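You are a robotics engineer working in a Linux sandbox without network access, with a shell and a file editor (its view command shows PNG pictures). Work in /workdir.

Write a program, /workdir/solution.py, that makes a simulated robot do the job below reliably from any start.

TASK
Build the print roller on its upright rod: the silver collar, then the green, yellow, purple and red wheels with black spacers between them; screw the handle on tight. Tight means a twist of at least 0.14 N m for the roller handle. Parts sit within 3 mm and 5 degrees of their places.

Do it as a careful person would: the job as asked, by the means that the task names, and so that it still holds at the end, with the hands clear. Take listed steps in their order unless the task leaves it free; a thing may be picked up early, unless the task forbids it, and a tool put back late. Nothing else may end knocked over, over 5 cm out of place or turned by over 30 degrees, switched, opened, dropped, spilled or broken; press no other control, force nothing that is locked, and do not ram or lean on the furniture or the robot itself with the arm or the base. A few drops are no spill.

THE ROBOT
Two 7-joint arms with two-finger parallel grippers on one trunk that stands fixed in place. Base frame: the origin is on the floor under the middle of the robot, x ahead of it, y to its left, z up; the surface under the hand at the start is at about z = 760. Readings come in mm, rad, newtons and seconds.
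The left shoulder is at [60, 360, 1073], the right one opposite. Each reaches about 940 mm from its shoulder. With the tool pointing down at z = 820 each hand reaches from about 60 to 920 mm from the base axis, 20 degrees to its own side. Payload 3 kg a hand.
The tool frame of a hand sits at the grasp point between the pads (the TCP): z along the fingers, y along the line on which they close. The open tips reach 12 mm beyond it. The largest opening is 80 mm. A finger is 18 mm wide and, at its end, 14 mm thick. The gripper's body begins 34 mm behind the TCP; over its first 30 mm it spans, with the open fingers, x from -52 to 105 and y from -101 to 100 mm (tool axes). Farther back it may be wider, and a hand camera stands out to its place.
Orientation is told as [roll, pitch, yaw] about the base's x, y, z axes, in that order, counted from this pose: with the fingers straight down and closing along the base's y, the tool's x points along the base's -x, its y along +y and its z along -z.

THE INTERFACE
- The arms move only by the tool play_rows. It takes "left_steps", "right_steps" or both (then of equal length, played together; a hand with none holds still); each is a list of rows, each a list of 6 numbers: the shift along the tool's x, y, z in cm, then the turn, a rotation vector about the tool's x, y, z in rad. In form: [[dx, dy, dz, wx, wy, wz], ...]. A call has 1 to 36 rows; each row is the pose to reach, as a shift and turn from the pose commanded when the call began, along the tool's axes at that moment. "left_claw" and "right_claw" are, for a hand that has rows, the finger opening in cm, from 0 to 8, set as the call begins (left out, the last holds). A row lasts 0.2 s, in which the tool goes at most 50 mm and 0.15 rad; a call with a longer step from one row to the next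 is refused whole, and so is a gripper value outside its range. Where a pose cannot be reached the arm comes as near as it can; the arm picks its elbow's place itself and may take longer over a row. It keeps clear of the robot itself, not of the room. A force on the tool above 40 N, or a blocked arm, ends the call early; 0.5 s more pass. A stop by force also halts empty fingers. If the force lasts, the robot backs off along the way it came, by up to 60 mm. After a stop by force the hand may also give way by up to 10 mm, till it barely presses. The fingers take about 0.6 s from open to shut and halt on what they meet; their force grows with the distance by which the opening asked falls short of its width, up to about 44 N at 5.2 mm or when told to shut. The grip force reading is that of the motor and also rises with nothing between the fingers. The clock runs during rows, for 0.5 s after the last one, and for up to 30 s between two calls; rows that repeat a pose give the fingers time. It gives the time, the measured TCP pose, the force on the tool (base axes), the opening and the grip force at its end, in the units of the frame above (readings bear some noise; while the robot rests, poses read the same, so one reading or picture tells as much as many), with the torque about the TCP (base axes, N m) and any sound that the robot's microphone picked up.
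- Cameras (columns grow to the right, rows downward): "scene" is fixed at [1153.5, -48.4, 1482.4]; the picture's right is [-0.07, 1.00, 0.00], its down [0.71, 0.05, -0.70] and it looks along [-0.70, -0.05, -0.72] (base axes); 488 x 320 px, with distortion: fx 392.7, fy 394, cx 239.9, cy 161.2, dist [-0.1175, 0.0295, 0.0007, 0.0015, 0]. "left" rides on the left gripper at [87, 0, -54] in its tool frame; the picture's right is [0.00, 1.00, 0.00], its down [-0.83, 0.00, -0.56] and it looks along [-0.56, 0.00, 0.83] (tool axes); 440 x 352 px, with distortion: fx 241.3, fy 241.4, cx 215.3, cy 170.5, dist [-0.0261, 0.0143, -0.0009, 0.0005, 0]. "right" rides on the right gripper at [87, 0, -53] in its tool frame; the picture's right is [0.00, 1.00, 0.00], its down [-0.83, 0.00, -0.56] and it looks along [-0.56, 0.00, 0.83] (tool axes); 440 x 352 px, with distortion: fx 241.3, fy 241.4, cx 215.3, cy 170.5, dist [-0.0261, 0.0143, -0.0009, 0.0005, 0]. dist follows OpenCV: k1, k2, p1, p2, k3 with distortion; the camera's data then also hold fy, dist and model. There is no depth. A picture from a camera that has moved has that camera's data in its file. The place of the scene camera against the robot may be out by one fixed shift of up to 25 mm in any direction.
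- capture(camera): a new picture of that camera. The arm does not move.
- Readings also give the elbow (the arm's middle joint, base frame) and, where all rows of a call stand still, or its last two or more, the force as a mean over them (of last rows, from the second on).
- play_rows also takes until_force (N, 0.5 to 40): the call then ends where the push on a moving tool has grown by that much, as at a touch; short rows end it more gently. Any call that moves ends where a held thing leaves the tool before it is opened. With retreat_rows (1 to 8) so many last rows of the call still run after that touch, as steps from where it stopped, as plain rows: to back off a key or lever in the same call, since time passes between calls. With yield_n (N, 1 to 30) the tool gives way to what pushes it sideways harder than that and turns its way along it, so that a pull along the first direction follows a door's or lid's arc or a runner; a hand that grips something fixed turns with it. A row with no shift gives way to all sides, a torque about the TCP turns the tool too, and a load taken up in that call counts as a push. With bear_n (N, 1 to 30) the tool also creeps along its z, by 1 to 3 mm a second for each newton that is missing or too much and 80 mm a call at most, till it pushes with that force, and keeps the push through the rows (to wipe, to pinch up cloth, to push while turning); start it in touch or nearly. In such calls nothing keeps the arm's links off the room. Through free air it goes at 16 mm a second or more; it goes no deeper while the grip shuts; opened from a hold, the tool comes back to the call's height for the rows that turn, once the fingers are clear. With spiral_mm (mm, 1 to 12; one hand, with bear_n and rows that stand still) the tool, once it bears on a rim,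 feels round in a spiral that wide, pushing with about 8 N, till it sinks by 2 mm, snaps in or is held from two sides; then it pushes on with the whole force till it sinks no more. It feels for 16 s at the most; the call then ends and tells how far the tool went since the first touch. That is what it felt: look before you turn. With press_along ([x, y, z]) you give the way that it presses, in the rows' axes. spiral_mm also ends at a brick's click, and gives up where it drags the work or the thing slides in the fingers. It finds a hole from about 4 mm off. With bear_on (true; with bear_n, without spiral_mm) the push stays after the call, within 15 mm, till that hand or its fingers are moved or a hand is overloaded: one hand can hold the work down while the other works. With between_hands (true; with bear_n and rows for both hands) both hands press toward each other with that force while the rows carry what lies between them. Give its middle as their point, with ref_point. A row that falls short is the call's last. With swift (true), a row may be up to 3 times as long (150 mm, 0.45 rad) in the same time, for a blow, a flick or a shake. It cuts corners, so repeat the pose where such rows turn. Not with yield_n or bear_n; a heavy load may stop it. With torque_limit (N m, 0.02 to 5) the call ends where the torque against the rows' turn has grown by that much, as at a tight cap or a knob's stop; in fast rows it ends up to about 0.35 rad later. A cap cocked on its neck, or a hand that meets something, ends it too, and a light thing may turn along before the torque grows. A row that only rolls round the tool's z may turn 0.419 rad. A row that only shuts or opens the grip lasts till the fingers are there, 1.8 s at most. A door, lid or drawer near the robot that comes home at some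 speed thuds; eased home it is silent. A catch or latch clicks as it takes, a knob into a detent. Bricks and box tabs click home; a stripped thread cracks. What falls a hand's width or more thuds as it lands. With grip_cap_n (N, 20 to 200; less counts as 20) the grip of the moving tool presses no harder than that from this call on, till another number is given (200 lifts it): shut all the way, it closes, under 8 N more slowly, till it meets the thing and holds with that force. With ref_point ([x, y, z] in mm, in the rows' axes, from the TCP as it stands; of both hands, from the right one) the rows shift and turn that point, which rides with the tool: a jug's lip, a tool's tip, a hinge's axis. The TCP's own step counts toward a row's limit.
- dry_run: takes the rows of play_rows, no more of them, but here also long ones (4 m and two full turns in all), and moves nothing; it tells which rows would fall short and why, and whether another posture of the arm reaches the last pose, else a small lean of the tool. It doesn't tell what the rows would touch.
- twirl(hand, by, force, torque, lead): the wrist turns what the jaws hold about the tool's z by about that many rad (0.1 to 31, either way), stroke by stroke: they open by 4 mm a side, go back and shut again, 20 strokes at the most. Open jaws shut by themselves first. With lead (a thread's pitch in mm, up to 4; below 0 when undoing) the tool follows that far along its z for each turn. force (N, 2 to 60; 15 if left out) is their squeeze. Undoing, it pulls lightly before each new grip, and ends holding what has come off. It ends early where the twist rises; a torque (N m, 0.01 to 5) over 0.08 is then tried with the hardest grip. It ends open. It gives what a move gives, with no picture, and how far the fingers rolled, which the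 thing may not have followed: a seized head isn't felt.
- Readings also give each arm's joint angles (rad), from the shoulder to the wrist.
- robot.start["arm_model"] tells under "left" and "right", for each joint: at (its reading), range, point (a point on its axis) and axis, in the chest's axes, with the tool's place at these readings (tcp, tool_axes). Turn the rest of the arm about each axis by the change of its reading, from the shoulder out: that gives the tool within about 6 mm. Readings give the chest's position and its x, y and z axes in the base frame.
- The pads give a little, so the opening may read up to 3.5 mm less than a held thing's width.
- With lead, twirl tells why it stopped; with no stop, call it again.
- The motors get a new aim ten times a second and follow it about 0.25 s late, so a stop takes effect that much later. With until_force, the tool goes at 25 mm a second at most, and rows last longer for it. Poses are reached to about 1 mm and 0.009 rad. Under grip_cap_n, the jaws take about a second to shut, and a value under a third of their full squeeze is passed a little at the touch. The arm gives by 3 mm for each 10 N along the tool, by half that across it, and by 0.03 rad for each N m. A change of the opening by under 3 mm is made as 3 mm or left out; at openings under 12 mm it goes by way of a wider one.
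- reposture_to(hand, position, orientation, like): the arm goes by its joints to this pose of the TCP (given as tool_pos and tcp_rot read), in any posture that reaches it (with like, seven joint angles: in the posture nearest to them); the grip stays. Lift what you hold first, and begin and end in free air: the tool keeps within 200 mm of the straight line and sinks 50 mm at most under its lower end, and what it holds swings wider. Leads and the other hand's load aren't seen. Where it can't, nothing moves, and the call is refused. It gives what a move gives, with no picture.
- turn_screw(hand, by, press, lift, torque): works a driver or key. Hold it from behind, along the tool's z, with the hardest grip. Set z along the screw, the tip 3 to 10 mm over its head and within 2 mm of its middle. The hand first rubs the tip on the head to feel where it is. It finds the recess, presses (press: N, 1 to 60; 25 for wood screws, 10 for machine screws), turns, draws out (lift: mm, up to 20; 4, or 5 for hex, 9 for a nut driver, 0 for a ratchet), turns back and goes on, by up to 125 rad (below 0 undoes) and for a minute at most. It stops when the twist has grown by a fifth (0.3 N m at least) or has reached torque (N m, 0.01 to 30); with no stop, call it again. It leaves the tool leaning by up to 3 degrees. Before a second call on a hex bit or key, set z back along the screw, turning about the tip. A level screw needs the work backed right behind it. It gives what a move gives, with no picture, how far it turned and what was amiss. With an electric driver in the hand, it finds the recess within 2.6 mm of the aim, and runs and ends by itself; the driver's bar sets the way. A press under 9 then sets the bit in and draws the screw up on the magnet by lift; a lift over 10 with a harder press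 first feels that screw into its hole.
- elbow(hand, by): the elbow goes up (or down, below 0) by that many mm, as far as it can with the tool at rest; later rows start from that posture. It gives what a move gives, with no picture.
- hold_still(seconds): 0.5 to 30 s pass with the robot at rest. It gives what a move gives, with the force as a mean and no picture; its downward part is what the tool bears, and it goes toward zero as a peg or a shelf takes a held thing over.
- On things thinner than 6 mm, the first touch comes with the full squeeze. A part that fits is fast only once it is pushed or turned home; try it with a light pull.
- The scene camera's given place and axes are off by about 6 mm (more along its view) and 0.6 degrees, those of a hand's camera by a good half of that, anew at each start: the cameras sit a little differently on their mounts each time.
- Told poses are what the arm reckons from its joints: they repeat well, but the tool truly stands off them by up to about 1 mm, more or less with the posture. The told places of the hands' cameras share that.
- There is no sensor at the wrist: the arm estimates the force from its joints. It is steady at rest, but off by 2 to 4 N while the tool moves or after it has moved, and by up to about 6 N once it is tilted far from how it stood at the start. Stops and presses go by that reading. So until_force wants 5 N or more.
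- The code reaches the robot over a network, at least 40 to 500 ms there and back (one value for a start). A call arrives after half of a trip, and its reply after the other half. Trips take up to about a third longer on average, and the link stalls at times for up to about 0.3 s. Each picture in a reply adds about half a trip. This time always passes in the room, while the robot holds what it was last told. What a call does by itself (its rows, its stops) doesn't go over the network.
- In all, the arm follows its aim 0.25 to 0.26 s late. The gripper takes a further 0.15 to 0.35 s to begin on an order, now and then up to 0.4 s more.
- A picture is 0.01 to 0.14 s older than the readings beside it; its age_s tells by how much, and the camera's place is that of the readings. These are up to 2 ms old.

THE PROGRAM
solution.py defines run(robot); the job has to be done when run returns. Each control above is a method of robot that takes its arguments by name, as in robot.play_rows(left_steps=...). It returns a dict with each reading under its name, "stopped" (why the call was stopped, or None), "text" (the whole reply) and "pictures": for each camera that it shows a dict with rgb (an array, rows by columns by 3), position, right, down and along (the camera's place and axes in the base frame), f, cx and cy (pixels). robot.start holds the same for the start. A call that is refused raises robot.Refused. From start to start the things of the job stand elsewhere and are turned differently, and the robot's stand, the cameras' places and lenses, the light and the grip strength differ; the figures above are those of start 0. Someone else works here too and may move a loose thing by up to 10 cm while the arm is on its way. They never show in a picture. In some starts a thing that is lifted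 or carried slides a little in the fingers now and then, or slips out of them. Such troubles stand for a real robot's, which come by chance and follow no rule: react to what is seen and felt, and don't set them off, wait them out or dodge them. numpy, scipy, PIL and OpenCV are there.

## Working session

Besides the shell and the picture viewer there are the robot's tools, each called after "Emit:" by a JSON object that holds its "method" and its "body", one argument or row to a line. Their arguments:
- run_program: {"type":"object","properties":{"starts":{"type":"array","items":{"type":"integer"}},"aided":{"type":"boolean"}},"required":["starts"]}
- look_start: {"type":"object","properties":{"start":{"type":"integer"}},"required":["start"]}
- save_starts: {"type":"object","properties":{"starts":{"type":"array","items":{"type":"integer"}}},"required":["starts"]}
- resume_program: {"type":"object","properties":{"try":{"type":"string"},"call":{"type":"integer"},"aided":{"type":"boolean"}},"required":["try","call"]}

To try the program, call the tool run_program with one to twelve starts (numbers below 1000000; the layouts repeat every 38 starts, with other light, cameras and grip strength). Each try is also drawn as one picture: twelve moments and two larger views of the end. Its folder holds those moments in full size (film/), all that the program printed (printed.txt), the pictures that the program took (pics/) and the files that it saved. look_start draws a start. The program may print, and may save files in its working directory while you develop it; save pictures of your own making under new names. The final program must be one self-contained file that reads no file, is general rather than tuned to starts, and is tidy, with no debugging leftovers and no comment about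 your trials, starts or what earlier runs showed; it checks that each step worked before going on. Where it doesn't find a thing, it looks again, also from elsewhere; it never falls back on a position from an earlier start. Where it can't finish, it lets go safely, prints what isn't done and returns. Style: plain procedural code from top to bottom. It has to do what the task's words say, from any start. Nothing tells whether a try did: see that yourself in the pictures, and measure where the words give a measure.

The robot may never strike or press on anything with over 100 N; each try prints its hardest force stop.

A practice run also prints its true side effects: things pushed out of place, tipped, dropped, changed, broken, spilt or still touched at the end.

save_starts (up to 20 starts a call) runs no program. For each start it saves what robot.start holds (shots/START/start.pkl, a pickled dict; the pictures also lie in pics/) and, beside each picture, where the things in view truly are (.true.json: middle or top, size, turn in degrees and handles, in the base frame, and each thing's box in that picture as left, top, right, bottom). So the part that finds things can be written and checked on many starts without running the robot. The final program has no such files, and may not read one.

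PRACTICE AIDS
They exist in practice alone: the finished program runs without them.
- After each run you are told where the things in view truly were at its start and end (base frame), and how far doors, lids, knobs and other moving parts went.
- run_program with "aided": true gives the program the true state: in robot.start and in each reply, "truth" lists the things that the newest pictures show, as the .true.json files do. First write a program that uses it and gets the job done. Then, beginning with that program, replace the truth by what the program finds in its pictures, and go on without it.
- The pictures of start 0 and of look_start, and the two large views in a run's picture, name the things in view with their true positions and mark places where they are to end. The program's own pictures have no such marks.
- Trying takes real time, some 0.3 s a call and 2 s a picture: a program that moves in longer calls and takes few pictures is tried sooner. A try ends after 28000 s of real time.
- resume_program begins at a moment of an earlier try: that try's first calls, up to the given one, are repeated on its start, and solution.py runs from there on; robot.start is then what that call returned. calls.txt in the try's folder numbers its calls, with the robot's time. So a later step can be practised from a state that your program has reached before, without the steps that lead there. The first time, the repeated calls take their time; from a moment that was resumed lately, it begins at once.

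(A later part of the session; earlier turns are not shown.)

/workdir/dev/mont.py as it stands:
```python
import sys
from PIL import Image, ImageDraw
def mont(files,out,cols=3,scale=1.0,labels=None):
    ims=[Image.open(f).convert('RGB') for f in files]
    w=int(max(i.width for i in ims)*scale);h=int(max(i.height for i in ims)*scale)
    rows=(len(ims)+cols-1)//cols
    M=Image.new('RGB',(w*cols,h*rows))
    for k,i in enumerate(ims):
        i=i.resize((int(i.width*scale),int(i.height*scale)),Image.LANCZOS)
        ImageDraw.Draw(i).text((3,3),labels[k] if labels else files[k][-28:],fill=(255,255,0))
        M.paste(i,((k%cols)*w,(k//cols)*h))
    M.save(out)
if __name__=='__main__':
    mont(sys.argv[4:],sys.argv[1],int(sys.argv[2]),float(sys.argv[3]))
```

```bash
cd /workdir; cat > dev/lib0.py <<'E'
import numpy as np, cv2, pickle
from scipy.spatial.transform import Rotation as Rot
R0=np.diag([-1.,1,-1])
def rot(rpy): return Rot.from_euler('xyz',rpy).as_matrix()@R0
def ori(yaw=0,pitch=0,roll=0): return rot([roll,pitch,yaw])
class S: pass
s=S()
def init(robot):
    s.robot=robot; s.last=robot.start; s.cmd={}; s.log=[]
    for h in('left','right'): s.cmd[h]=pose(h)
def pose(h): return np.array(s.last[h+'_tool_pos'],float),rot(s.last[h+'_tcp_rot'])
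def rows_to(h,p,R,step=45,astep=0.14,n=None):
    p0,Q=s.cmd[h]
    d=Q.T@(np.array(p,float)-p0); w=Rot.from_matrix(Q.T@R).as_rotvec()
    if n is None: n=max(1,int(np.ceil(max(np.linalg.norm(d)/step,np.linalg.norm(w)/astep))))
    return [list(map(float,np.r_[d*k/n/10,w*k/n])) for k in range(1,n+1)]
def move(h,p,R,claw=None,step=45,hold=0,**kw):
    rows=rows_to(h,p,R,step); rows+= [rows[-1]]*hold
    a={h+'_steps':rows}
    if claw is not None: a[h+'_claw']=claw/10
    r=s.robot.play_rows(**a,**kw); s.last=r
    s.cmd[h]=pose(h) if r['stopped'] else (np.array(p,float),R)
    print('move',h,np.round(p,1),'->',r[h+'_tool_pos'],r[h+'_tcp_rot'],'F',r[h+'_ft_force'],'T',r[h+'_wrist_torque'],'gap',r[h+'_finger_gap'],r[h+'_grasp_force'],'t',r['clock'],r['stopped'],list(r.get('pictures',{})))
    return r
def snap(c,tag=''):
    r=s.robot.capture(camera=c); s.last=r
    s.log.append(dict(tag=tag,cam=c,pic=r['pictures'][c],truth=r.get('truth'),read={k:v for k,v in r.items() if k not in('pictures','truth')}))
    return r['pictures'][c]
def dump(): pickle.dump(s.log,open('log.pkl','wb'))
def things(name):
    tr=s.robot.start['truth']
    return [t for t in tr if t['name']==name]
E
cat dev/lib0.py > solution.py; cat >> solution.py <<'E'
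def run(robot):
    init(robot)
    print(type(robot.start['truth']), [m for m in dir(robot) if not m.startswith('_')])
    r=move('right',[635,-295,830],ori())
    print(r['text']); print(r.keys())
    snap('right','collar')
    move('right',[720,-260,830],ori()); snap('right','wheels')
    move('right',[640,-260,900],ori())
    move('right',[560,-130,850],ori()); snap('right','handle')
    move('right',[560,-200,850],ori(1.2)); snap('right','handle')
    move('right',[600,-200,1020],ori(0))
    move('right',[745,-100,1000],ori(0)); snap('right','rodtop')
    move('right',[690,-100,1000],ori(0)); 
    move('right',[670,-100,930],ori(0,-0.5));snap('right','rodside')
    move('right',[670,-100,860],ori(0,-0.5));snap('right','rodside')
    move('right',[570,-300,1000],ori(0))
    move('left',[530,30,830],ori(0)); snap('left','tilted')
    move('left',[730,50,830],ori(0)); snap('left','wheels')
    dump()
E
```

```text
(no output)
```

Emit:
{"method": "run_program", "body": {
  "starts": [0],
  "aided": true
}}

```text
start 0: the program ran to its end; ended at 22 s after 22 calls; force stops 0; side effects: none; picture: runs/004_start0/film.png
truly, at the start (base frame, mm): collar middle [635.0, -295.0, 774.0], turned -90.0 degrees; print wheel middle [745.0, -300.0, 779.0], turned -90.0 degrees; spacer ring middle [663.0, -142.0, 774.0], turned 125.0 degrees; print wheel middle [751.0, 92.0, 779.0], turned -109.0 degrees; spacer ring middle [550.0, 27.0, 771.0], turned 133.0 degrees; print wheel middle [745.0, -210.0, 779.0], turned -90.0 degrees; spacer ring middle [714.0, 176.0, 774.0], turned -134.0 degrees; print wheel middle [754.0, -7.0, 779.0], turned 89.0 degrees; roller handle middle [574.0, -115.0, 782.0], turned 58.0 degrees; roller rod middle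 [745.0, -100.0, 870.0], turned -90.0 degrees; roller work board middle [675.0, -100.0, 782.0], turned -90.0 degrees; wide flat paintbrush middle [863.0, -220.0, 794.0], turned 65.0 degrees
truly, at the end (base frame, mm): collar middle [635.0, -295.0, 774.0], turned -90.0 degrees; print wheel middle [745.0, -300.0, 779.0], turned -90.0 degrees; spacer ring middle [663.0, -142.0, 774.0], turned 125.0 degrees; print wheel middle [751.0, 92.0, 779.0], turned -109.0 degrees; spacer ring middle [550.0, 27.0, 771.0], turned 133.0 degrees; print wheel middle [745.0, -210.0, 779.0], turned -90.0 degrees; spacer ring middle [714.0, 176.0, 774.0], turned -134.0 degrees; print wheel middle [754.0, -7.0, 779.0], turned 89.0 degrees; roller handle middle [574.0, -115.0, 782.0], turned 58.0 degrees; roller rod middle [745.0, -100.0, 870.0], turned -90.0 degrees; bottle cap middle [870.0, 100.0, 766.0], turned -90.0 degrees; roller work board middle [675.0, -100.0, 782.0], turned -90.0 degrees; paint jar lid middle [940.0, 115.0, 765.0], turned -70.0 degrees; grass painting middle [911.0, -101.0, 760.0], its own corners [[837.0, 3.0, 760.0], [840.0, -208.0, 760.0], [988.0, -205.0, 760.0], [987.0, 5.0, 760.0]], 100% lying open; violet paint jar middle [905.0, -117.0, 779.0], turned -98.0 degrees; mixing cup middle [882.0, -186.0, 775.0], turned -90.0 degrees
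truly, parts that move: pen drawer slides from 0 (shut) to 320 (open) mm: 0 at the start, 0 to 0 on the way, 0 at the end
 -0.08]
right_finger_gap: 79.9
right_grasp_force: 0.1
right_joint angles: [0.059, 0.468, 0.054, 2.112, -0.045, 0.562, 0.147]
right_elbow: [274.9, -342.9, 1318.0]
right joints allow a turn about the tool's z of: [2.618, -4.363]
chest position: [-0.4, -0.0, 1073.1]
chest axes: [[1.0, 0.0, 0.0004], [0.0, 1.0, 0.0], [-0.0004, 0.0, 1.0]]
dict_keys(['stopped', 'text', 'clock', 'left_tool_pos', 'left_tcp_rot', 'left_ft_force', 'left_wrist_torque', 'left_finger_gap', 'left_grasp_force', 'left_joint angles', 'left_elbow', 'right_tool_pos', 'right_tcp_rot', 'right_ft_force', 'right_wrist_torque', 'right_finger_gap', 'right_grasp_force', 'right_joint angles', 'right_elbow', "right joints allow a turn about the tool's z of", 'chest position', 'chest axes', 'truth', 'pictures'])
move right [ 720 -260  830] -> [720.2, -259.9, 830.3] [0.0, 0.002, -0.002] F [0.4, -0.3, -1.0] T [-0.08, 0.01, 0.09] gap 79.9 0.1 t 3.2 None []
move right [ 640 -260  900] -> [640.3, -260.0, 899.8] [0.002, -0.005, -0.004] F [0.5, -0.6, -0.3] T [-0.08, 0.05, -0.09] gap 79.9 0.0 t 4.5 None []
move right [ 560 -130  850] -> [560.3, -130.0, 850.4] [-0.001, -0.003, -0.003] F [0.6, -0.2, -0.5] T [-0.16, 0.23, -0.16] gap 79.9 0.0 t 5.9 None []
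move right [ 560 -200  850] -> [560.0, -199.6, 850.2] [0.0, 0.0, 1.199] F [-0.6, -1.6, -0.5] T [-0.05, -0.1, 0.04] gap 79.9 0.0 t 8.5 None []
move right [ 600 -200 1020] -> [599.8, -199.9, 1020.7] [-0.002, -0.003, -0.003] F [1.0, -0.9, -0.5] T [-0.08, 0.13, 0.03] gap 79.9 0.2 t 11.0 None []
move right [ 745 -100 1000] -> [745.2, -100.5, 1000.4] [-0.002, 0.0, 0.002] F [0.2, -0.4, 0.5] T [-0.11, -0.11, -0.05] gap 79.9 0.0 t 12.3 None []
move right [ 690 -100 1000] -> [690.2, -99.9, 999.6] [-0.002, -0.005, 0.002] F [0.2, -1.0, 0.0] T [-0.15, 0.11, 0.06] gap 79.9 0.1 t 13.4 None []
move right [ 670 -100  930] -> [670.2, -100.2, 930.5] [0.0, -0.506, 0.0] F [0.7, -1.0, 0.5] T [-0.02, 0.26, 0.13] gap 79.9 0.1 t 14.8 None []
move right [ 670 -100  860] -> [670.2, -99.7, 860.5] [0.0, -0.504, 0.0] F [0.8, -0.9, 0.7] T [0.06, 0.14, 0.14] gap 79.9 0.0 t 15.9 None []
move right [ 570 -300 1000] -> [569.5, -299.5, 1000.1] [0.005, -0.002, 0.0] F [0.3, 0.9, -1.1] T [-0.2, 0.11, -0.07] gap 79.9 0.0 t 17.7 None []
move left [530  30 830] -> [530.4, 30.6, 830.1] [0.002, 0.0, 0.0] F [1.1, 0.3, -1.1] T [0.05, 0.03, 0.09] gap 79.9 0.0 t 19.7 None []
move left [730  50 830] -> [730.3, 50.9, 830.3] [0.0, 0.004, 0.0] F [-0.1, 0.0, 0.7] T [0.06, -0.02, -0.01] gap 79.9 0.1 t 21.4 None []
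```

```bash
cd /workdir; ls runs/004_start0 runs/004_start0/pics; head -30 runs/004_start0/printed.txt; cat runs/004_start0/calls.txt | head -5;  python3 dev/mont.py /tmp/m1.png 2 2 $(ls runs/004_start0/pics/*.png | grep -v 000_ | head -4); python3 dev/mont.py /tmp/m2.png 2 2 $(ls runs/004_start0/pics/*.png | grep -v 000_ | tail -5|head -4)
```

```text
runs/004_start0:
calls.txt
film
film.png
log.pkl
pics
printed.txt
solution.py

runs/004_start0/pics:
000_left.json
000_left.png
000_right.json
000_right.png
000_scene.json
000_scene.png
002_right.json
002_right.png
004_right.json
004_right.png
008_right.json
008_right.png
010_right.json
010_right.png
014_right.json
014_right.png
017_right.json
017_right.png
019_right.json
019_right.png
023_left.json
023_left.png
025_left.json
025_left.png
<class 'list'> ['Refused', 'start']
move right [ 635 -295  830] -> [634.8, -294.3, 830.7] [0.0, -0.002, -0.004] F [0.0, -0.9, 0.7] T [-0.18, 0.05, -0.08] gap 79.9 0.1 t 2.0 None []
clock: 2.0
left_tool_pos: [538.9, 170.3, 1066.7]
left_tcp_rot: [0.0, 0.0, 0.0]
left_ft_force: [1.2, 0.9, -0.6]
left_wrist_torque: [-0.08, 0.16, 0.0]
left_finger_gap: 79.9
left_grasp_force: 0.1
left_joint angles: [0.293, -0.089, 0.082, 2.187, 0.009, 1.044, 0.37]
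left_elbow: [108.9, 337.9, 1394.9]
right_tool_pos: [634.8, -294.3, 830.7]
right_tcp_rot: [0.0, -0.002, -0.004]
right_ft_force: [0.0, -0.9, 0.7]
right_wrist_torque: [-0.18, 0.05, -0.08]
right_finger_gap: 79.9
right_grasp_force: 0.1
right_joint angles: [0.059, 0.468, 0.054, 2.112, -0.045, 0.562, 0.147]
right_elbow: [274.9, -342.9, 1318.0]
right joints allow a turn about the tool's z of: [2.618, -4.363]
chest position: [-0.4, -0.0, 1073.1]
chest axes: [[1.0, 0.0, 0.0004], [0.0, 1.0, 0.0], [-0.0004, 0.0, 1.0]]
dict_keys(['stopped', 'text', 'clock', 'left_tool_pos', 'left_tcp_rot', 'left_ft_force', 'left_wrist_torque', 'left_finger_gap', 'left_grasp_force', 'left_joint angles', 'left_elbow', 'right_tool_pos', 'right_tcp_rot', 'right_ft_force', 'right_wrist_torque', 'right_finger_gap', 'right_grasp_force', 'right_joint angles', 'right_elbow', "right joints allow a turn about the tool's z of", 'chest position', 'chest axes', 'truth', 'pictures'])
move right [ 720 -260  830] -> [720.2, -259.9, 830.3] [0.0, 0.002, -0.002] F [0.4, -0.3, -1.0] T [-0.08, 0.01, 0.09] gap 79.9 0.1 t 3.2 None []
move right [ 640 -260  900] -> [640.3, -260.0, 899.8] [0.002, -0.005, -0.004] F [0.5, -0.6, -0.3] T [-0.08, 0.05, -0.09] gap 79.9 0.0 t 4.5 None []
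move right [ 560 -130  850] -> [560.3, -130.0, 850.4] [-0.001, -0.003, -0.003] F [0.6, -0.2, -0.5] T [-0.16, 0.23, -0.16] gap 79.9 0.0 t 5.9 None []
move right [ 560 -200  850] -> [560.0, -199.6, 850.2] [0.0, 0.0, 1.199] F [-0.6, -1.6, -0.5] T [-0.05, -0.1, 0.04] gap 79.9 0.0 t 8.5 None []
move right [ 600 -200 1020] -> [599.8, -199.9, 1020.7] [-0.002, -0.003, -0.003] F [1.0, -0.9, -0.5] T [-0.08, 0.13, 0.03] gap 79.9 0.2 t 11.0 None []
move right [ 745 -100 1000] -> [745.2, -100.5, 1000.4] [-0.002, 0.0, 0.002] F [0.2, -0.4, 0.5] T [-0.11, -0.11, -0.05] gap 79.9 0.0 t 12.3 None []
move right [ 690 -100 1000] -> [690.2, -99.9, 999.6] [-0.002, -0.005, 0.002] F [0.2, -1.0, 0.0] T [-0.15, 0.11, 0.06] gap 79.9 0.1 t 13.4 None []
1 2.0 s play_rows
2 2.0 s capture
3 3.2 s play_rows
4 3.3 s capture
5 4.5 s play_rows
```

View /tmp/m1.png

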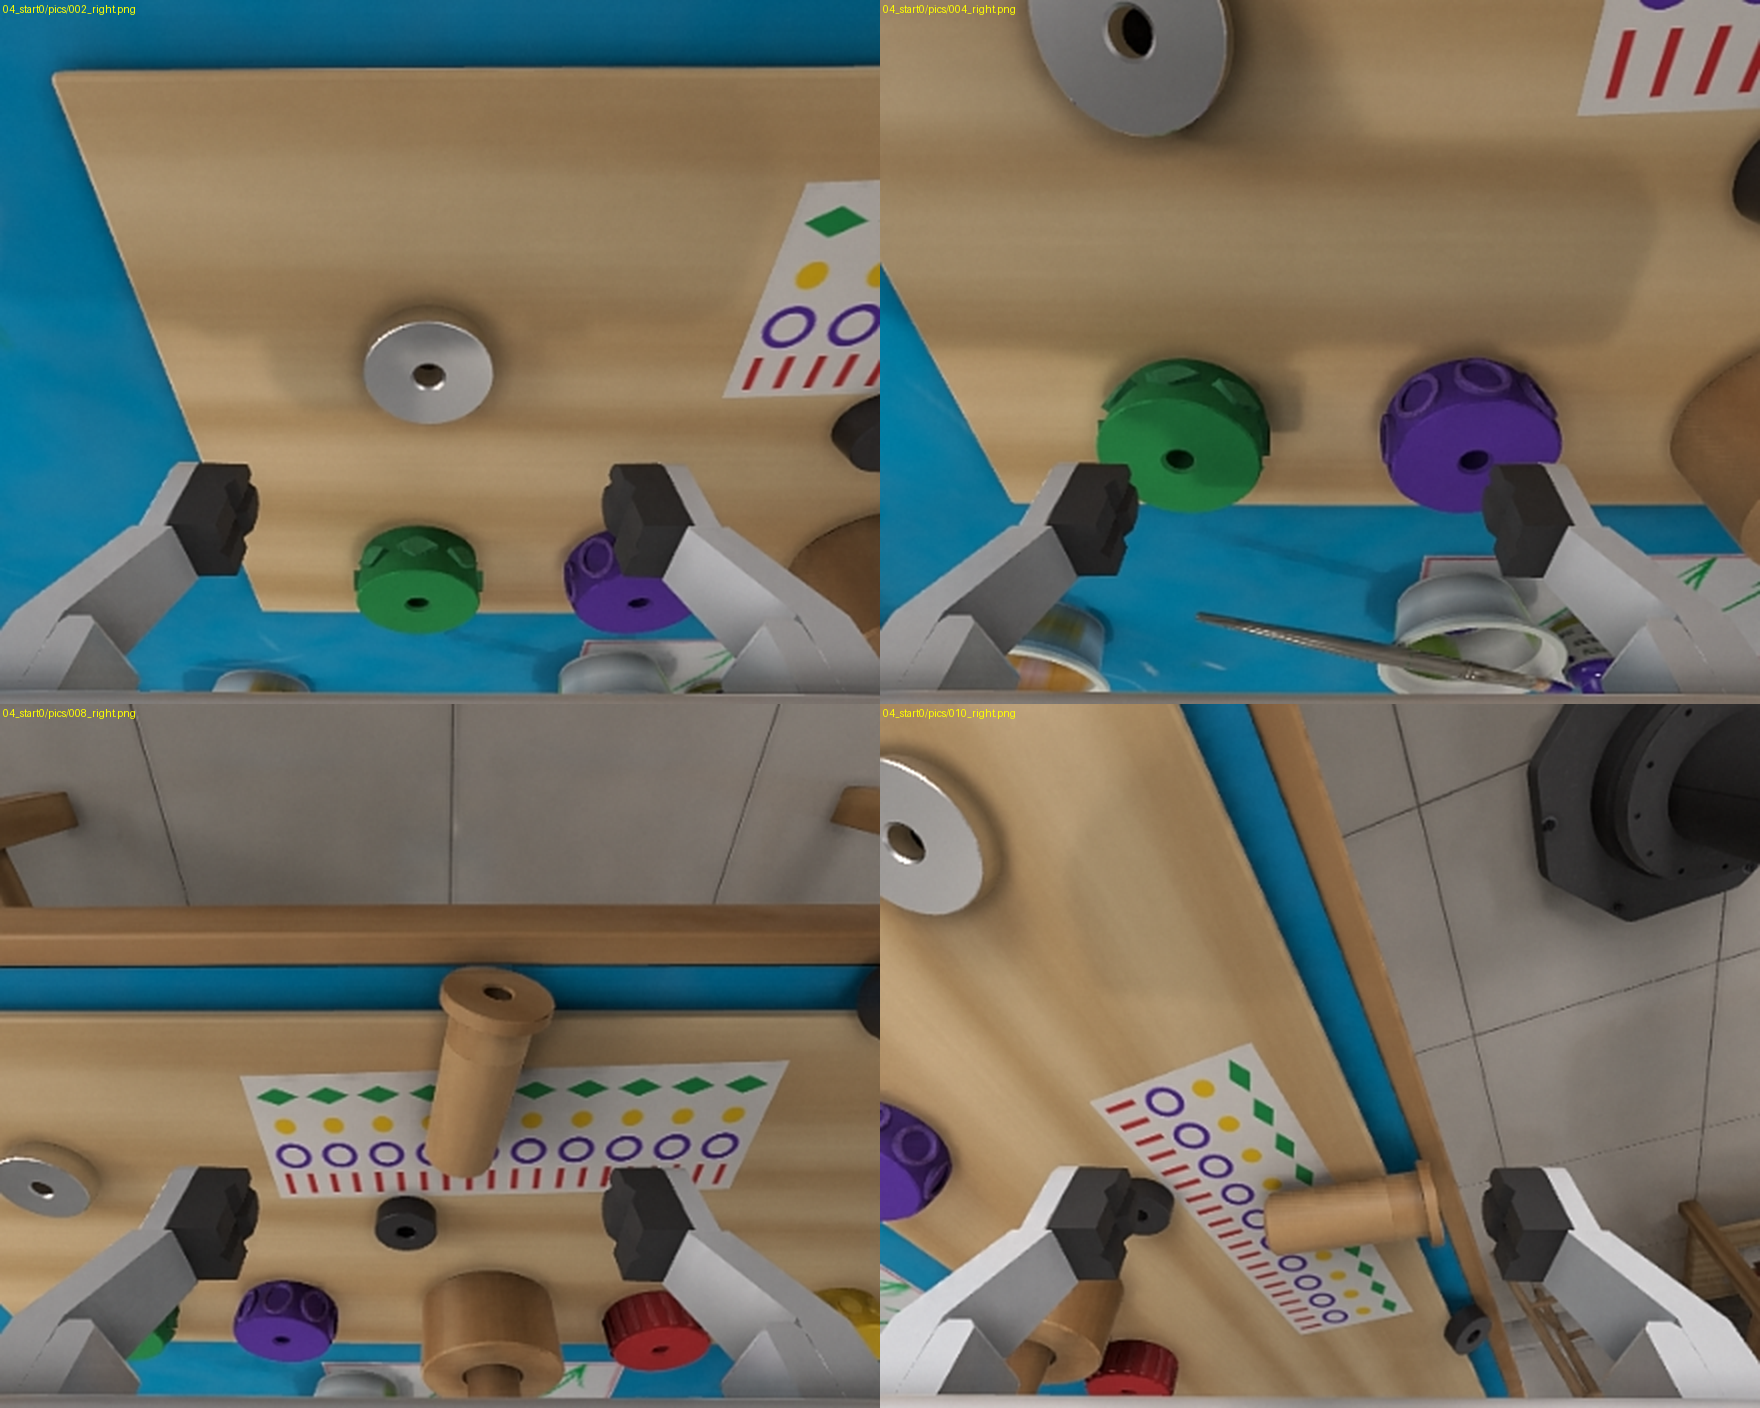

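View /tmp/m2.png

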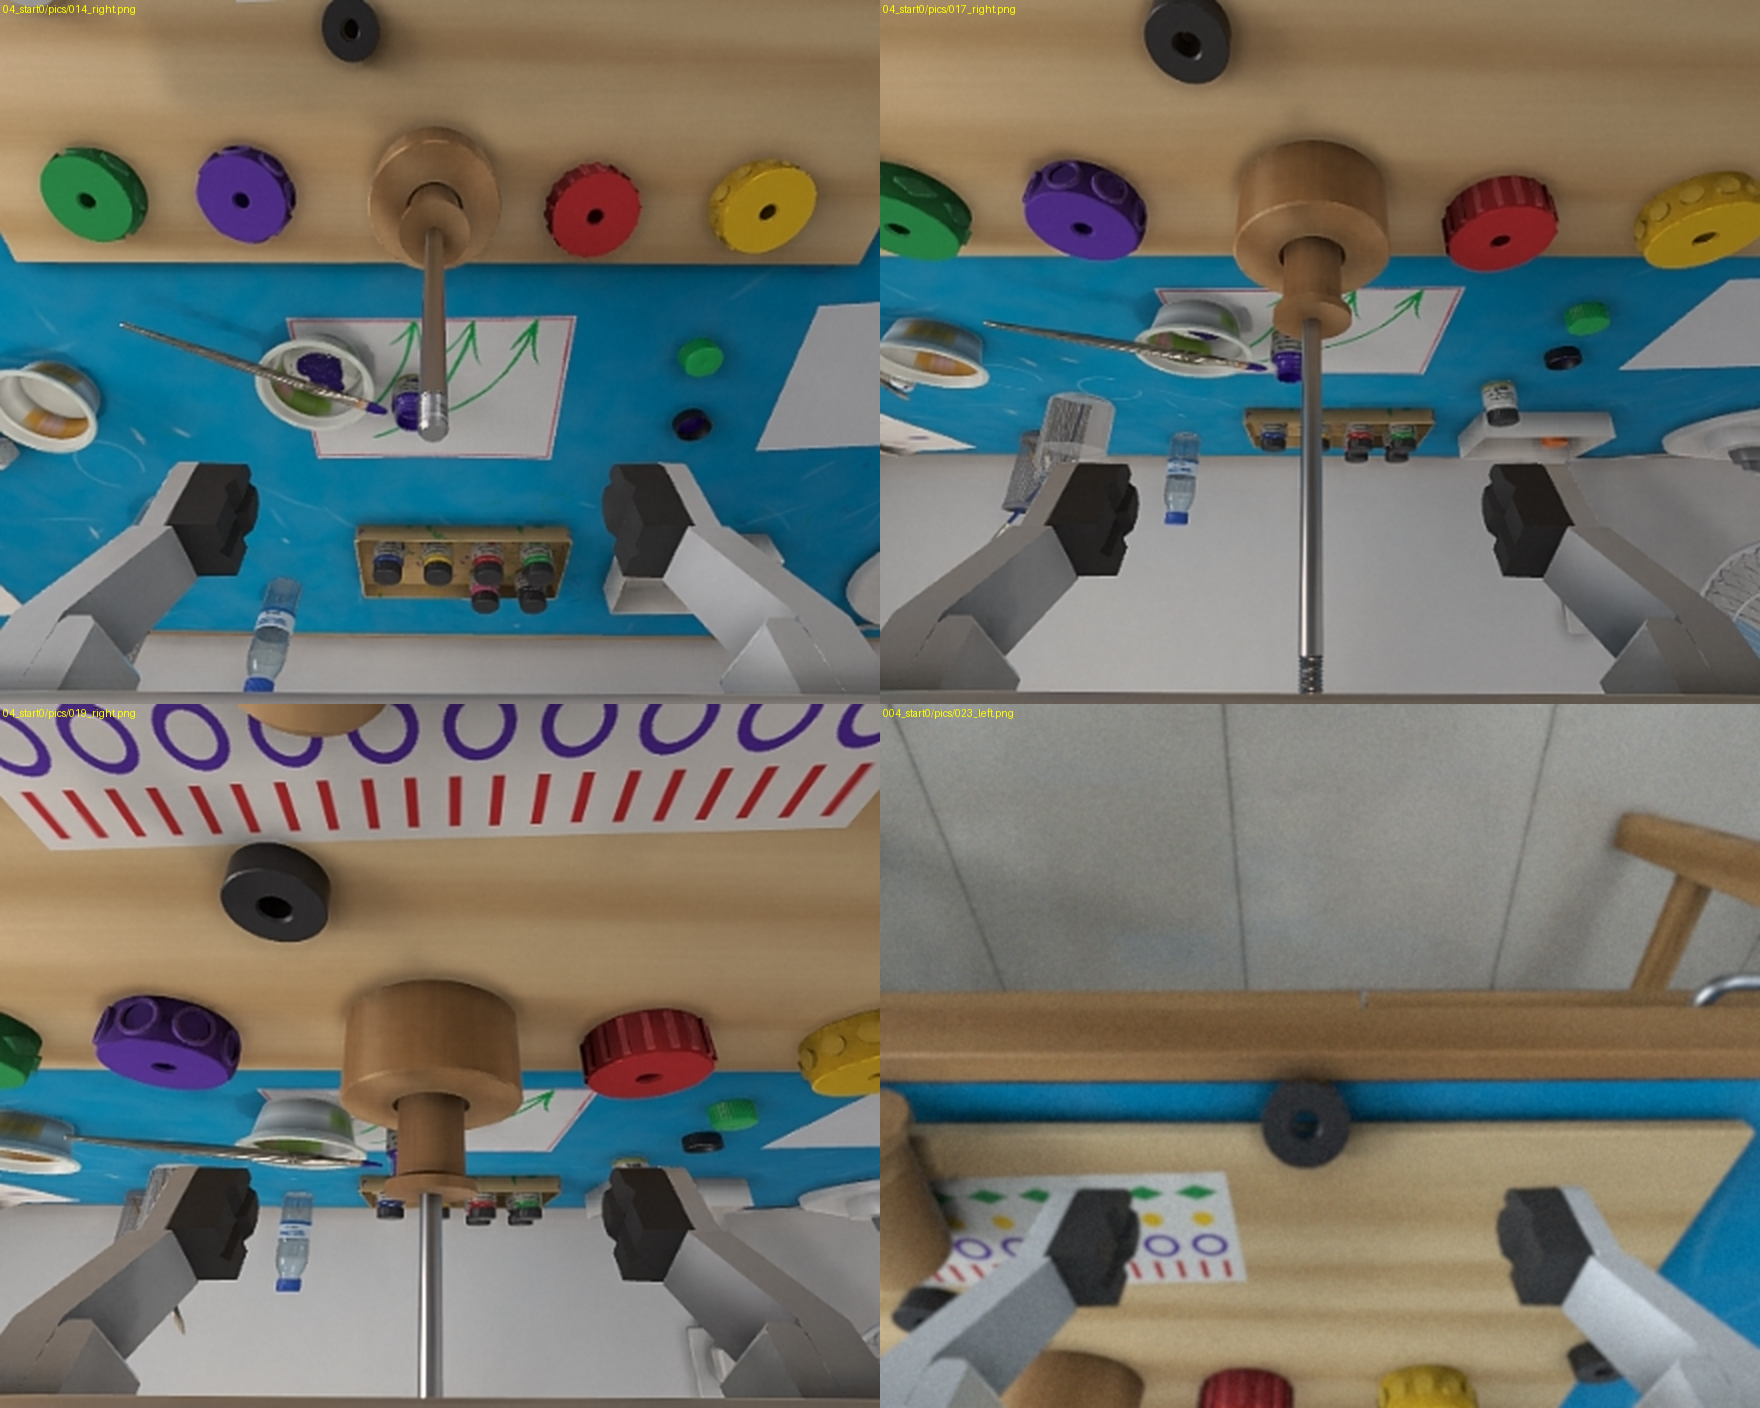

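```bash
cd /workdir; cat dev/lib0.py > solution.py; cat >> solution.py <<'E'
def tr(r,*names):
    for t in r.get('truth') or []:
        if t['name'] in names: print('   ',t['name'],t['centre'],t['yaw'],t['tilt'],t['foot_top_z'])
def run(robot):
    init(robot)
    move('right',[635,-295,830],ori(),claw=60)
    move('right',[635,-295,782.5],ori(),step=15)
    snap('right','pre')
    r=move('right',[635,-295,782.5],ori(),claw=0,hold=3,grip_cap_n=25)
    snap('right','grip')
    move('right',[635,-295,1000],ori())
    move('right',[745,-100,1000],ori())
    snap('right','above'); tr(s.last,'collar','roller rod')
    r=move('right',[745,-100,948],ori(),step=5,until_force=8)
    print(r['text'])
    snap('right','on'); tr(s.last,'collar','roller rod')
    p=s.cmd['right'][0]
    for d in ([3,0,0],[6,0,0],[0,0,0],[0,3,0],[0,6,0],[0,0,0]):
        move('right',p+d,ori(),hold=2)
        snap('right','push'); tr(s.last,'collar','roller rod')
    r=move('right',p,ori(),claw=60,hold=4)
    print(r['text'])
    snap('right','rel'); tr(s.last,'collar','roller rod')
    move('right',p+[0,0,60],ori())
    # twist the rod itself
    move('right',[745,-100,965],ori(),claw=20)
    r=move('right',[745,-100,965],ori(),claw=0,hold=4,grip_cap_n=200)
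    r=move('right',[745,-100,965],ori(0.5),torque_limit=0.2)
    snap('right','tw'); tr(s.last,'collar','roller rod')
    r=move('right',[745,-100,975],s.cmd['right'][1],until_force=8)
    snap('right','pull'); tr(s.last,'collar','roller rod')
    r=move('right',[745,-100,965],s.cmd['right'][1],until_force=8)
    r=move('right',s.cmd['right'][0],s.cmd['right'][1],claw=30,hold=3)
    move('right',[745,-100,1020],ori())
    snap('right','end'); tr(s.last,'collar','roller rod')
    dump()
E
```

```text
(no output)
```

Emit:
{"method": "run_program", "body": {
  "starts": [0],
  "aided": true
}}

```text
start 0: the program ran to its end; ended at 33 s after 35 calls; force stops 0; side effects: none; picture: runs/005_start0/film.png
truly, at the start (base frame, mm): collar middle [635.0, -295.0, 774.0], turned -90.0 degrees; print wheel middle [745.0, -300.0, 779.0], turned -90.0 degrees; spacer ring middle [663.0, -142.0, 774.0], turned 125.0 degrees; print wheel middle [751.0, 92.0, 779.0], turned -109.0 degrees; spacer ring middle [550.0, 27.0, 771.0], turned 133.0 degrees; print wheel middle [745.0, -210.0, 779.0], turned -90.0 degrees; spacer ring middle [714.0, 176.0, 774.0], turned -134.0 degrees; print wheel middle [754.0, -7.0, 779.0], turned 89.0 degrees; roller handle middle [574.0, -115.0, 782.0], turned 58.0 degrees; roller rod middle [745.0, -100.0, 870.0], turned -90.0 degrees; roller work board middle [675.0, -100.0, 782.0], turned -90.0 degrees; wide flat paintbrush middle [863.0, -220.0, 794.0], turned 65.0 degrees
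truly, at the end (base frame, mm): collar middle [643.0, -322.0, 774.0], turned -89.0 degrees; print wheel middle [745.0, -300.0, 779.0], turned -90.0 degrees; spacer ring middle [663.0, -142.0, 774.0], turned 125.0 degrees; print wheel middle [751.0, 92.0, 779.0], turned -109.0 degrees; spacer ring middle [549.0, 28.0, 771.0], turned 133.0 degrees; print wheel middle [745.0, -210.0, 779.0], turned -90.0 degrees; spacer ring middle [714.0, 176.0, 774.0], turned -134.0 degrees; print wheel middle [754.0, -7.0, 779.0], turned 89.0 degrees; roller handle middle [575.0, -113.0, 782.0], turned 83.0 degrees; roller rod middle [745.0, -100.0, 870.0], turned -61.0 degrees; roller work board middle [675.0, -100.0, 782.0], turned -90.0 degrees; wide flat paintbrush middle [863.0, -220.0, 794.0], turned 65.0 degrees; violet paint jar middle [905.0, -117.0, 779.0], turned -98.0 degrees; mixing cup middle [882.0, -186.0, 775.0], turned -90.0 degrees; grass painting middle [911.0, -101.0, 760.0], its own corners [[837.0, 3.0, 760.0], [840.0, -208.0, 760.0], [988.0, -205.0, 760.0], [987.0, 5.0, 760.0]], 100% lying open; bottle cap middle [870.0, 100.0, 766.0], turned -90.0 degrees
 t 22.5 None []
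clock: 22.5
left_tool_pos: [539.2, 170.3, 1066.5]
left_tcp_rot: [0.0, 0.0, 0.0]
left_ft_force: [1.1, 0.5, -1.5]
left_mean force: [1.05, 0.44, -1.48]
left_wrist_torque: [-0.07, 0.18, -0.01]
left_finger_gap: 79.9
left_grasp_force: 0.2
left_joint angles: [0.293, -0.089, 0.082, 2.187, 0.009, 1.045, 0.37]
left_elbow: [108.9, 337.9, 1394.9]
right_tool_pos: [745.4, -99.7, 985.4]
right_tcp_rot: [0.0, -0.002, 0.0]
right_ft_force: [0.5, -0.5, 0.1]
right_mean force: [0.5, -0.39, -0.05]
right_wrist_torque: [-0.16, -0.14, 0.1]
right_finger_gap: 60.3
right_grasp_force: 0.2
right_joint angles: [0.272, 0.67, 0.127, 1.316, -0.087, 1.161, 0.407]
right_elbow: [308.0, -280.1, 1270.1]
right joints allow a turn about the tool's z of: [1.745, -4.363]
chest position: [-0.2, -0.1, 1073.1]
chest axes: [[1.0, 0.0, 0.0], [0.0, 1.0, 0.0], [0.0, 0.0, 1.0]]
    collar [643.0, -322.0, 774.0] -89.0 0 [769.0, 779.0]
    roller rod [745.0, -100.0, 870.0] -90.0 0 [769.0, 972.0]
move right [ 745.9  -99.8 1045.3] -> [744.8, -100.1, 1045.0] [0.0, -0.002, 0.002] F [0.6, 0.2, -1.0] T [-0.18, 0.06, 0.16] gap 60.3 0.0 t 23.6 None []
move right [ 745 -100  965] -> [744.1, -99.8, 964.6] [-0.002, -0.002, 0.002] F [-1.3, -0.1, -0.6] T [-0.24, -0.15, -0.01] gap 40.6 0.0 t 24.6 None []
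move right [ 745 -100  965] -> [744.2, -100.0, 964.1] [-0.002, -0.002, 0.0] F [-0.9, 0.0, -0.8] T [-0.19, -0.1, 0.03] gap 7.6 43.9 t 26.4 None []
move right [ 745 -100  965] -> [744.0, -100.5, 964.3] [-0.002, -0.002, 0.501] F [0.9, -0.7, 1.0] T [-0.09, 0.12, 0.01] gap 7.6 43.4 t 27.8 None []
    collar [643.0, -322.0, 774.0] -89.0 0 [769.0, 779.0]
    roller rod [745.0, -100.0, 870.0] -61.0 0 [769.0, 972.0]
move right [ 745 -100  975] -> [743.9, -99.9, 974.5] [-0.003, 0.0, 0.499] F [1.1, -0.4, -2.1] T [-0.09, 0.22, 0.02] gap 7.6 43.7 t 28.9 None []
    collar [643.0, -322.0, 774.0] -89.0 0 [769.0, 779.0]
    roller rod [745.0, -100.0, 881.0] -61.0 0 [780.0, 982.0]
move right [ 745 -100  965] -> [744.2, -99.5, 964.5] [-0.003, 0.0, 0.499] F [-0.1, -0.7, 0.6] T [-0.08, 0.11, 0.04] gap 7.6 43.9 t 29.9 None []
move right [ 745. -100.  965.] -> [744.2, -99.5, 964.4] [-0.003, 0.0, 0.499] F [-0.1, -0.7, 1.3] T [-0.08, 0.11, 0.05] gap 29.5 0.1 t 31.7 None []
move right [ 745 -100 1020] -> [744.0, -99.4, 1019.8] [0.0, 0.002, -0.005] F [0.3, 0.7, -1.1] T [-0.06, 0.04, 0.06] gap 29.5 0.0 t 33.1 None []
    collar [643.0, -322.0, 774.0] -89.0 0 [769.0, 779.0]
    roller rod [745.0, -100.0, 870.0] -61.0 0 [769.0, 972.0]
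```

```bash
cd /workdir; grep -E '^move|^    |topped|sound|heard' runs/005_start0/printed.txt | head -24 | cut -c1-200; python3 dev/mont.py /tmp/m1.png 3 1.2 $(ls runs/005_start0/pics/*.png | grep -v 000_ | head -3)
```

```text
move right [ 635 -295  830] -> [634.6, -294.1, 829.7] [0.0, -0.002, -0.002] F [-0.2, -0.8, 0.4] T [-0.18, 0.05, -0.07] gap 60.1 0.1 t 2.0 None []
move right [ 635.  -295.   782.5] -> [634.9, -294.1, 791.5] [-0.017, -0.007, -0.007] F [-6.3, 0.1, 18.4] T [-0.9, 0.07, 0.0] gap 60.1 0.6 t 3.3 None []
move right [ 635.  -295.   782.5] -> [637.7, -298.7, 792.1] [-0.009, -0.01, -0.009] F [-0.2, -9.1, 18.0] T [-0.55, -0.03, 0.21] gap 0.0 34.3 t 7.4 None []
move right [ 635 -295 1000] -> [634.6, -295.1, 999.6] [0.0, -0.002, 0.0] F [0.7, -0.8, -1.3] T [-0.04, 0.19, -0.07] gap 0.0 33.9 t 9.1 None []
move right [ 745 -100 1000] -> [745.1, -100.4, 1000.4] [-0.004, 0.0, 0.0] F [1.0, -0.5, 0.4] T [-0.05, 0.22, 0.01] gap 0.0 33.9 t 10.7 None []
    collar [643.0, -322.0, 774.0] -89.0 0 [769.0, 779.0]
    roller rod [745.0, -100.0, 870.0] -90.0 0 [769.0, 972.0]
move right [ 745 -100  948] -> [745.9, -99.8, 985.3] [0.0, 0.0, 0.0] F [0.4, -0.1, 0.7] T [-0.18, -0.05, 0.11] gap 0.0 33.8 t 12.5 stopped in row 6 (right hand): the force on the tool changed by as mu
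stopped in row 6 (right hand): the force on the tool changed by as much as was asked; the commanded pose now lies on the row's line, as far along as the tool got
    collar [643.0, -322.0, 774.0] -89.0 0 [769.0, 779.0]
    roller rod [745.0, -100.0, 870.0] -90.0 0 [769.0, 972.0]
move right [748.9 -99.8 985.3] -> [747.9, -99.6, 985.3] [0.0, 0.0, 0.0] F [-0.1, -0.2, 0.2] T [-0.28, -0.05, 0.1] gap 0.0 33.7 t 13.8 None []
    collar [643.0, -322.0, 774.0] -89.0 0 [769.0, 779.0]
    roller rod [745.0, -100.0, 870.0] -90.0 0 [769.0, 972.0]
move right [751.9 -99.8 985.3] -> [750.5, -99.4, 985.3] [0.0, 0.0, 0.0] F [0.1, -0.3, 2.2] T [-0.14, 0.03, 0.05] gap 0.0 33.4 t 15.1 None []
    collar [643.0, -322.0, 774.0] -89.0 0 [769.0, 779.0]
    roller rod [746.0, -100.0, 870.0] -90.0 0 [769.0, 972.0]
move right [745.9 -99.8 985.3] -> [745.5, -99.8, 985.3] [0.0, -0.002, 0.0] F [0.4, -0.7, 0.1] T [-0.02, 0.01, 0.08] gap 0.0 33.9 t 16.4 None []
    collar [643.0, -322.0, 774.0] -89.0 0 [769.0, 779.0]
    roller rod [745.0, -100.0, 870.0] -90.0 0 [769.0, 972.0]
move right [745.9 -96.8 985.3] -> [745.2, -97.0, 985.4] [0.0, 0.0, 0.0] F [0.4, -0.8, -0.1] T [0.04, -0.08, 0.1] gap 0.0 33.8 t 17.7 None []
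    collar [643.0, -322.0, 774.0] -89.0 0 [769.0, 779.0]
    roller rod [745.0, -100.0, 870.0] -90.0 0 [769.0, 972.0]
move right [745.9 -93.8 985.3] -> [745.2, -93.9, 985.2] [0.0, 0.0, 0.0] F [0.0, -1.1, -0.8] T [0.0, -0.12, 0.07] gap 0.0 34.0 t 18.9 None []
```

View /tmp/m1.png

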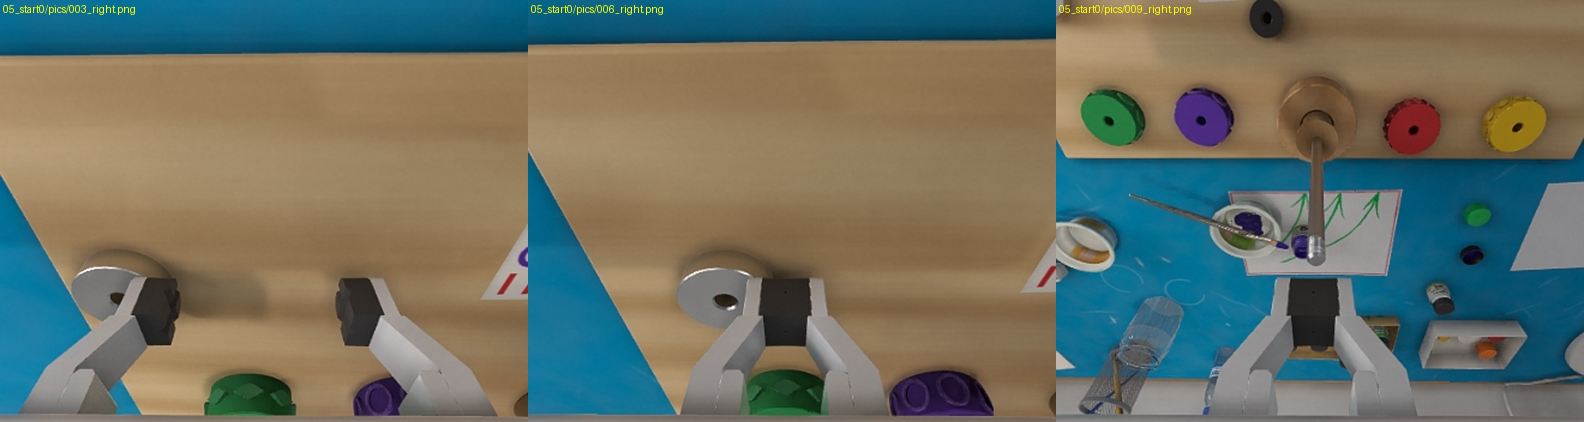

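```bash
cd /workdir; cat dev/lib0.py > solution.py; cat >> solution.py <<'E'
def tr(r,*names):
    for t in r.get('truth') or []:
        if t['name'] in names: print('   ',t['name'],t['centre'],t['yaw'],t['tilt'],t['foot_top_z'])
def where(name):
    return [np.array(t['centre']) for t in s.last['truth'] if t['name']==name][0]
def run(robot):
    init(robot)
    move('right',[550,-150,1000],ori(),claw=30)
    move('left',[550,120,1080],ori(-np.pi/2,-0.977))
    snap('left','side')
    move('left',[550,40,1050],ori(-np.pi/2,-0.977))
    snap('left','side')
    move('right',[550,-150,1000],ori(np.pi/2),claw=30)
    snap('left','back')
    move('right',[550,-150,1000],ori(0),claw=30)
    move('right',[550,-150,1000],ori(-np.pi/2),claw=30)
    snap('left','front')
    move('left',[540,250,1080],ori())
    move('right',[635,-295,830],ori(),claw=60)
    snap('right','pre');tr(s.last,'collar')
    c=where('collar')
    move('right',[c[0],c[1],805],ori(),claw=60)
    snap('right','pre');tr(s.last,'collar')
    c=where('collar')
    move('right',[c[0],c[1],805],ori(),claw=60)
    move('right',[c[0],c[1],782.5],ori(),step=15,until_force=8)
    snap('right','pre');tr(s.last,'collar')
    r=move('right',*s.cmd['right'],claw=0,hold=3,grip_cap_n=25)
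    snap('right','grip');tr(s.last,'collar')
    move('right',[635,-295,1000],ori())
    move('right',[745,-100,1000],ori())
    snap('right','above'); tr(s.last,'collar','roller rod')
    c=where('collar'); p=np.array([745,-100,948.]); p[:2]+=np.array(s.last['right_tool_pos'][:2])-c[:2]
    move('right',[p[0],p[1],990],ori())
    r=move('right',p,ori(),step=5,until_force=8)
    snap('right','on'); tr(s.last,'collar','roller rod')
    p=s.cmd['right'][0]
    for d in ([5,0,0],[10,0,0],[15,0,0],[0,0,0]):
        move('right',p+d,ori(),hold=2,until_force=6)
        snap('right','push'); tr(s.last,'collar','roller rod')
    r=move('right',p,ori(),claw=60,hold=4)
    print(r['text'])
    snap('right','rel'); tr(s.last,'collar','roller rod')
    move('right',p+[0,0,60],ori())
    snap('right','end'); tr(s.last,'collar','roller rod')
    dump()
E
```

```text
(no output)
```

Emit:
{"method": "run_program", "body": {
  "starts": [0],
  "aided": true
}}

```text
start 0: the program crashed; ended at 32 s after 23 calls; force stops 0; side effects: roller collar is still touched; picture: runs/006_start0/film.png
truly, at the start (base frame, mm): collar middle [635.0, -295.0, 774.0], turned -90.0 degrees; print wheel middle [745.0, -300.0, 779.0], turned -90.0 degrees; spacer ring middle [663.0, -142.0, 774.0], turned 125.0 degrees; print wheel middle [751.0, 92.0, 779.0], turned -109.0 degrees; spacer ring middle [550.0, 27.0, 771.0], turned 133.0 degrees; print wheel middle [745.0, -210.0, 779.0], turned -90.0 degrees; spacer ring middle [714.0, 176.0, 774.0], turned -134.0 degrees; print wheel middle [754.0, -7.0, 779.0], turned 89.0 degrees; roller handle middle [574.0, -115.0, 782.0], turned 58.0 degrees; roller rod middle [745.0, -100.0, 870.0], turned -90.0 degrees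; roller work board middle [675.0, -100.0, 782.0], turned -90.0 degrees; wide flat paintbrush middle [863.0, -220.0, 794.0], turned 65.0 degrees
truly, at the end (base frame, mm): collar middle [745.0, -100.0, 992.0], turned -90.0 degrees; print wheel middle [745.0, -300.0, 779.0], turned -90.0 degrees; spacer ring middle [663.0, -142.0, 774.0], turned 125.0 degrees; print wheel middle [751.0, 92.0, 779.0], turned -109.0 degrees; spacer ring middle [550.0, 27.0, 771.0], turned 133.0 degrees; print wheel middle [745.0, -210.0, 779.0], turned -90.0 degrees; spacer ring middle [714.0, 176.0, 774.0], turned -134.0 degrees; print wheel middle [754.0, -7.0, 779.0], turned 89.0 degrees; roller handle middle [575.0, -113.0, 782.0], turned 83.0 degrees; roller rod middle [745.0, -100.0, 870.0], turned -90.0 degrees; roller work board middle [675.0, -100.0, 782.0], turned -90.0 degrees; wide flat paintbrush middle [863.0, -220.0, 794.0], turned 65.0 degrees; violet paint jar middle [905.0, -117.0, 779.0], turned -98.0 degrees; mixing cup middle [882.0, -186.0, 775.0], turned -90.0 degrees; grass painting middle [911.0, -101.0, 760.0], its own corners [[837.0, 3.0, 760.0], [840.0, -208.0, 760.0], [988.0, -205.0, 760.0], [987.0, 5.0, 760.0]], 100% lying open; bottle cap middle [870.0, 100.0, 766.0], turned -90.0 degrees
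] gap 79.9 0.0 t 6.8 None []
move right [ 550 -150 1000] -> [549.6, -149.7, 999.4] [0.0, 0.0, 1.567] F [0.8, -0.1, 0.4] T [-0.06, 0.16, 0.01] gap 30.0 0.1 t 10.6 None []
move right [ 550 -150 1000] -> [549.9, -150.0, 999.7] [0.002, -0.002, -0.005] F [0.7, -0.7, -0.2] T [-0.19, 0.11, 0.11] gap 30.0 0.0 t 13.7 None []
move right [ 550 -150 1000] -> [549.9, -150.1, 999.8] [0.002, 0.002, -1.576] F [1.6, -0.3, 0.0] T [-0.14, 0.16, 0.16] gap 30.0 0.0 t 16.7 None []
move left [ 540  250 1080] -> [540.2, 250.0, 1080.3] [0.002, 0.002, 0.0] F [1.8, 0.5, 0.9] T [0.04, 0.01, 0.11] gap 79.9 0.2 t 20.0 None []
move right [ 635 -295  830] -> [635.1, -294.5, 830.4] [0.004, 0.002, 0.002] F [-0.2, -0.2, 0.2] T [-0.31, 0.19, 0.18] gap 60.1 0.0 t 23.0 None []
    collar [635.0, -295.0, 774.0] -90.0 0 [769.0, 779.0]
move right [ 635. -295.  805.] -> [635.4, -294.7, 804.9] [0.004, 0.002, -0.002] F [0.8, 0.7, 0.5] T [-0.27, 0.09, 0.04] gap 60.1 0.1 t 23.9 None []
    collar [635.0, -295.0, 774.0] -90.0 0 [769.0, 779.0]
move right [ 635. -295.  805.] -> [635.3, -295.0, 804.9] [0.004, 0.0, -0.004] F [0.3, 0.3, 0.2] T [-0.23, 0.03, 0.05] gap 60.1 0.1 t 24.8 None []
move right [ 635.  -295.   782.5] -> [635.0, -294.7, 782.7] [0.002, 0.0, -0.004] F [0.5, -0.4, 0.8] T [-0.1, 0.05, 0.11] gap 60.1 0.1 t 26.2 None []
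    collar [635.0, -295.0, 774.0] -90.0 0 [769.0, 779.0]
move right [ 635.  -295.   782.5] -> [634.9, -294.6, 782.6] [0.004, 0.002, -0.004] F [0.6, -0.4, 0.9] T [-0.11, 0.05, 0.11] gap 37.2 25.9 t 28.9 None []
    collar [635.0, -295.0, 774.0] -90.0 0 [769.0, 779.0]
move right [ 635 -295 1000] -> [634.7, -295.1, 1000.0] [0.004, 0.002, -0.004] F [0.8, 0.1, -0.7] T [-0.14, -0.04, 0.05] gap 37.2 26.1 t 30.6 None []
move right [ 745 -100 1000] -> [745.4, -99.5, 999.3] [0.004, 0.002, -0.002] F [0.3, -0.4, -1.2] T [-0.03, 0.1, 0.0] gap 37.2 26.3 t 32.2 None []
    collar [745.0, -100.0, 991.0] -90.0 0 [986.0, 996.0]
    roller rod [745.0, -100.0, 870.0] -90.0 0 [769.0, 972.0]
Traceback (most recent call last):
  File "solution.py", line 65, in run
    c=where('collar'); p=np.array([745,-100,948.]); p[:2]+=np.array(s.last['right_tool_pos'][:2])-c[:2]
                                                                    ~~~~~~^^^^^^^^^^^^^^^^^^
KeyError: 'right_tool_pos'
```

```bash
cd /workdir; sed -i "s/r=s.robot.capture(camera=c); s.last=r/r=s.robot.capture(camera=c); s.last={**s.last,**r}/; s/read={k:v for k,v in r.items()/read={k:v for k,v in s.last.items()/" dev/lib0.py; sed -i "s/r=s.robot.capture(camera=c); s.last=r/r=s.robot.capture(camera=c); s.last={**s.last,**r}/; s/read={k:v for k,v in r.items()/read={k:v for k,v in s.last.items()/" solution.py; ls runs/006_start0/pics/*.png; python3 dev/mont.py /tmp/m1.png 3 1.4 $(ls runs/006_start0/pics/*.png | grep -v 000_ | sed -n '1,4p;8,9p')
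```

```text
runs/006_start0/pics/000_left.png
runs/006_start0/pics/000_right.png
runs/006_start0/pics/000_scene.png
runs/006_start0/pics/004_left.png
runs/006_start0/pics/006_left.png
runs/006_start0/pics/008_left.png
runs/006_start0/pics/012_left.png
runs/006_start0/pics/016_right.png
runs/006_start0/pics/018_right.png
runs/006_start0/pics/022_right.png
runs/006_start0/pics/024_right.png
runs/006_start0/pics/028_right.png
```

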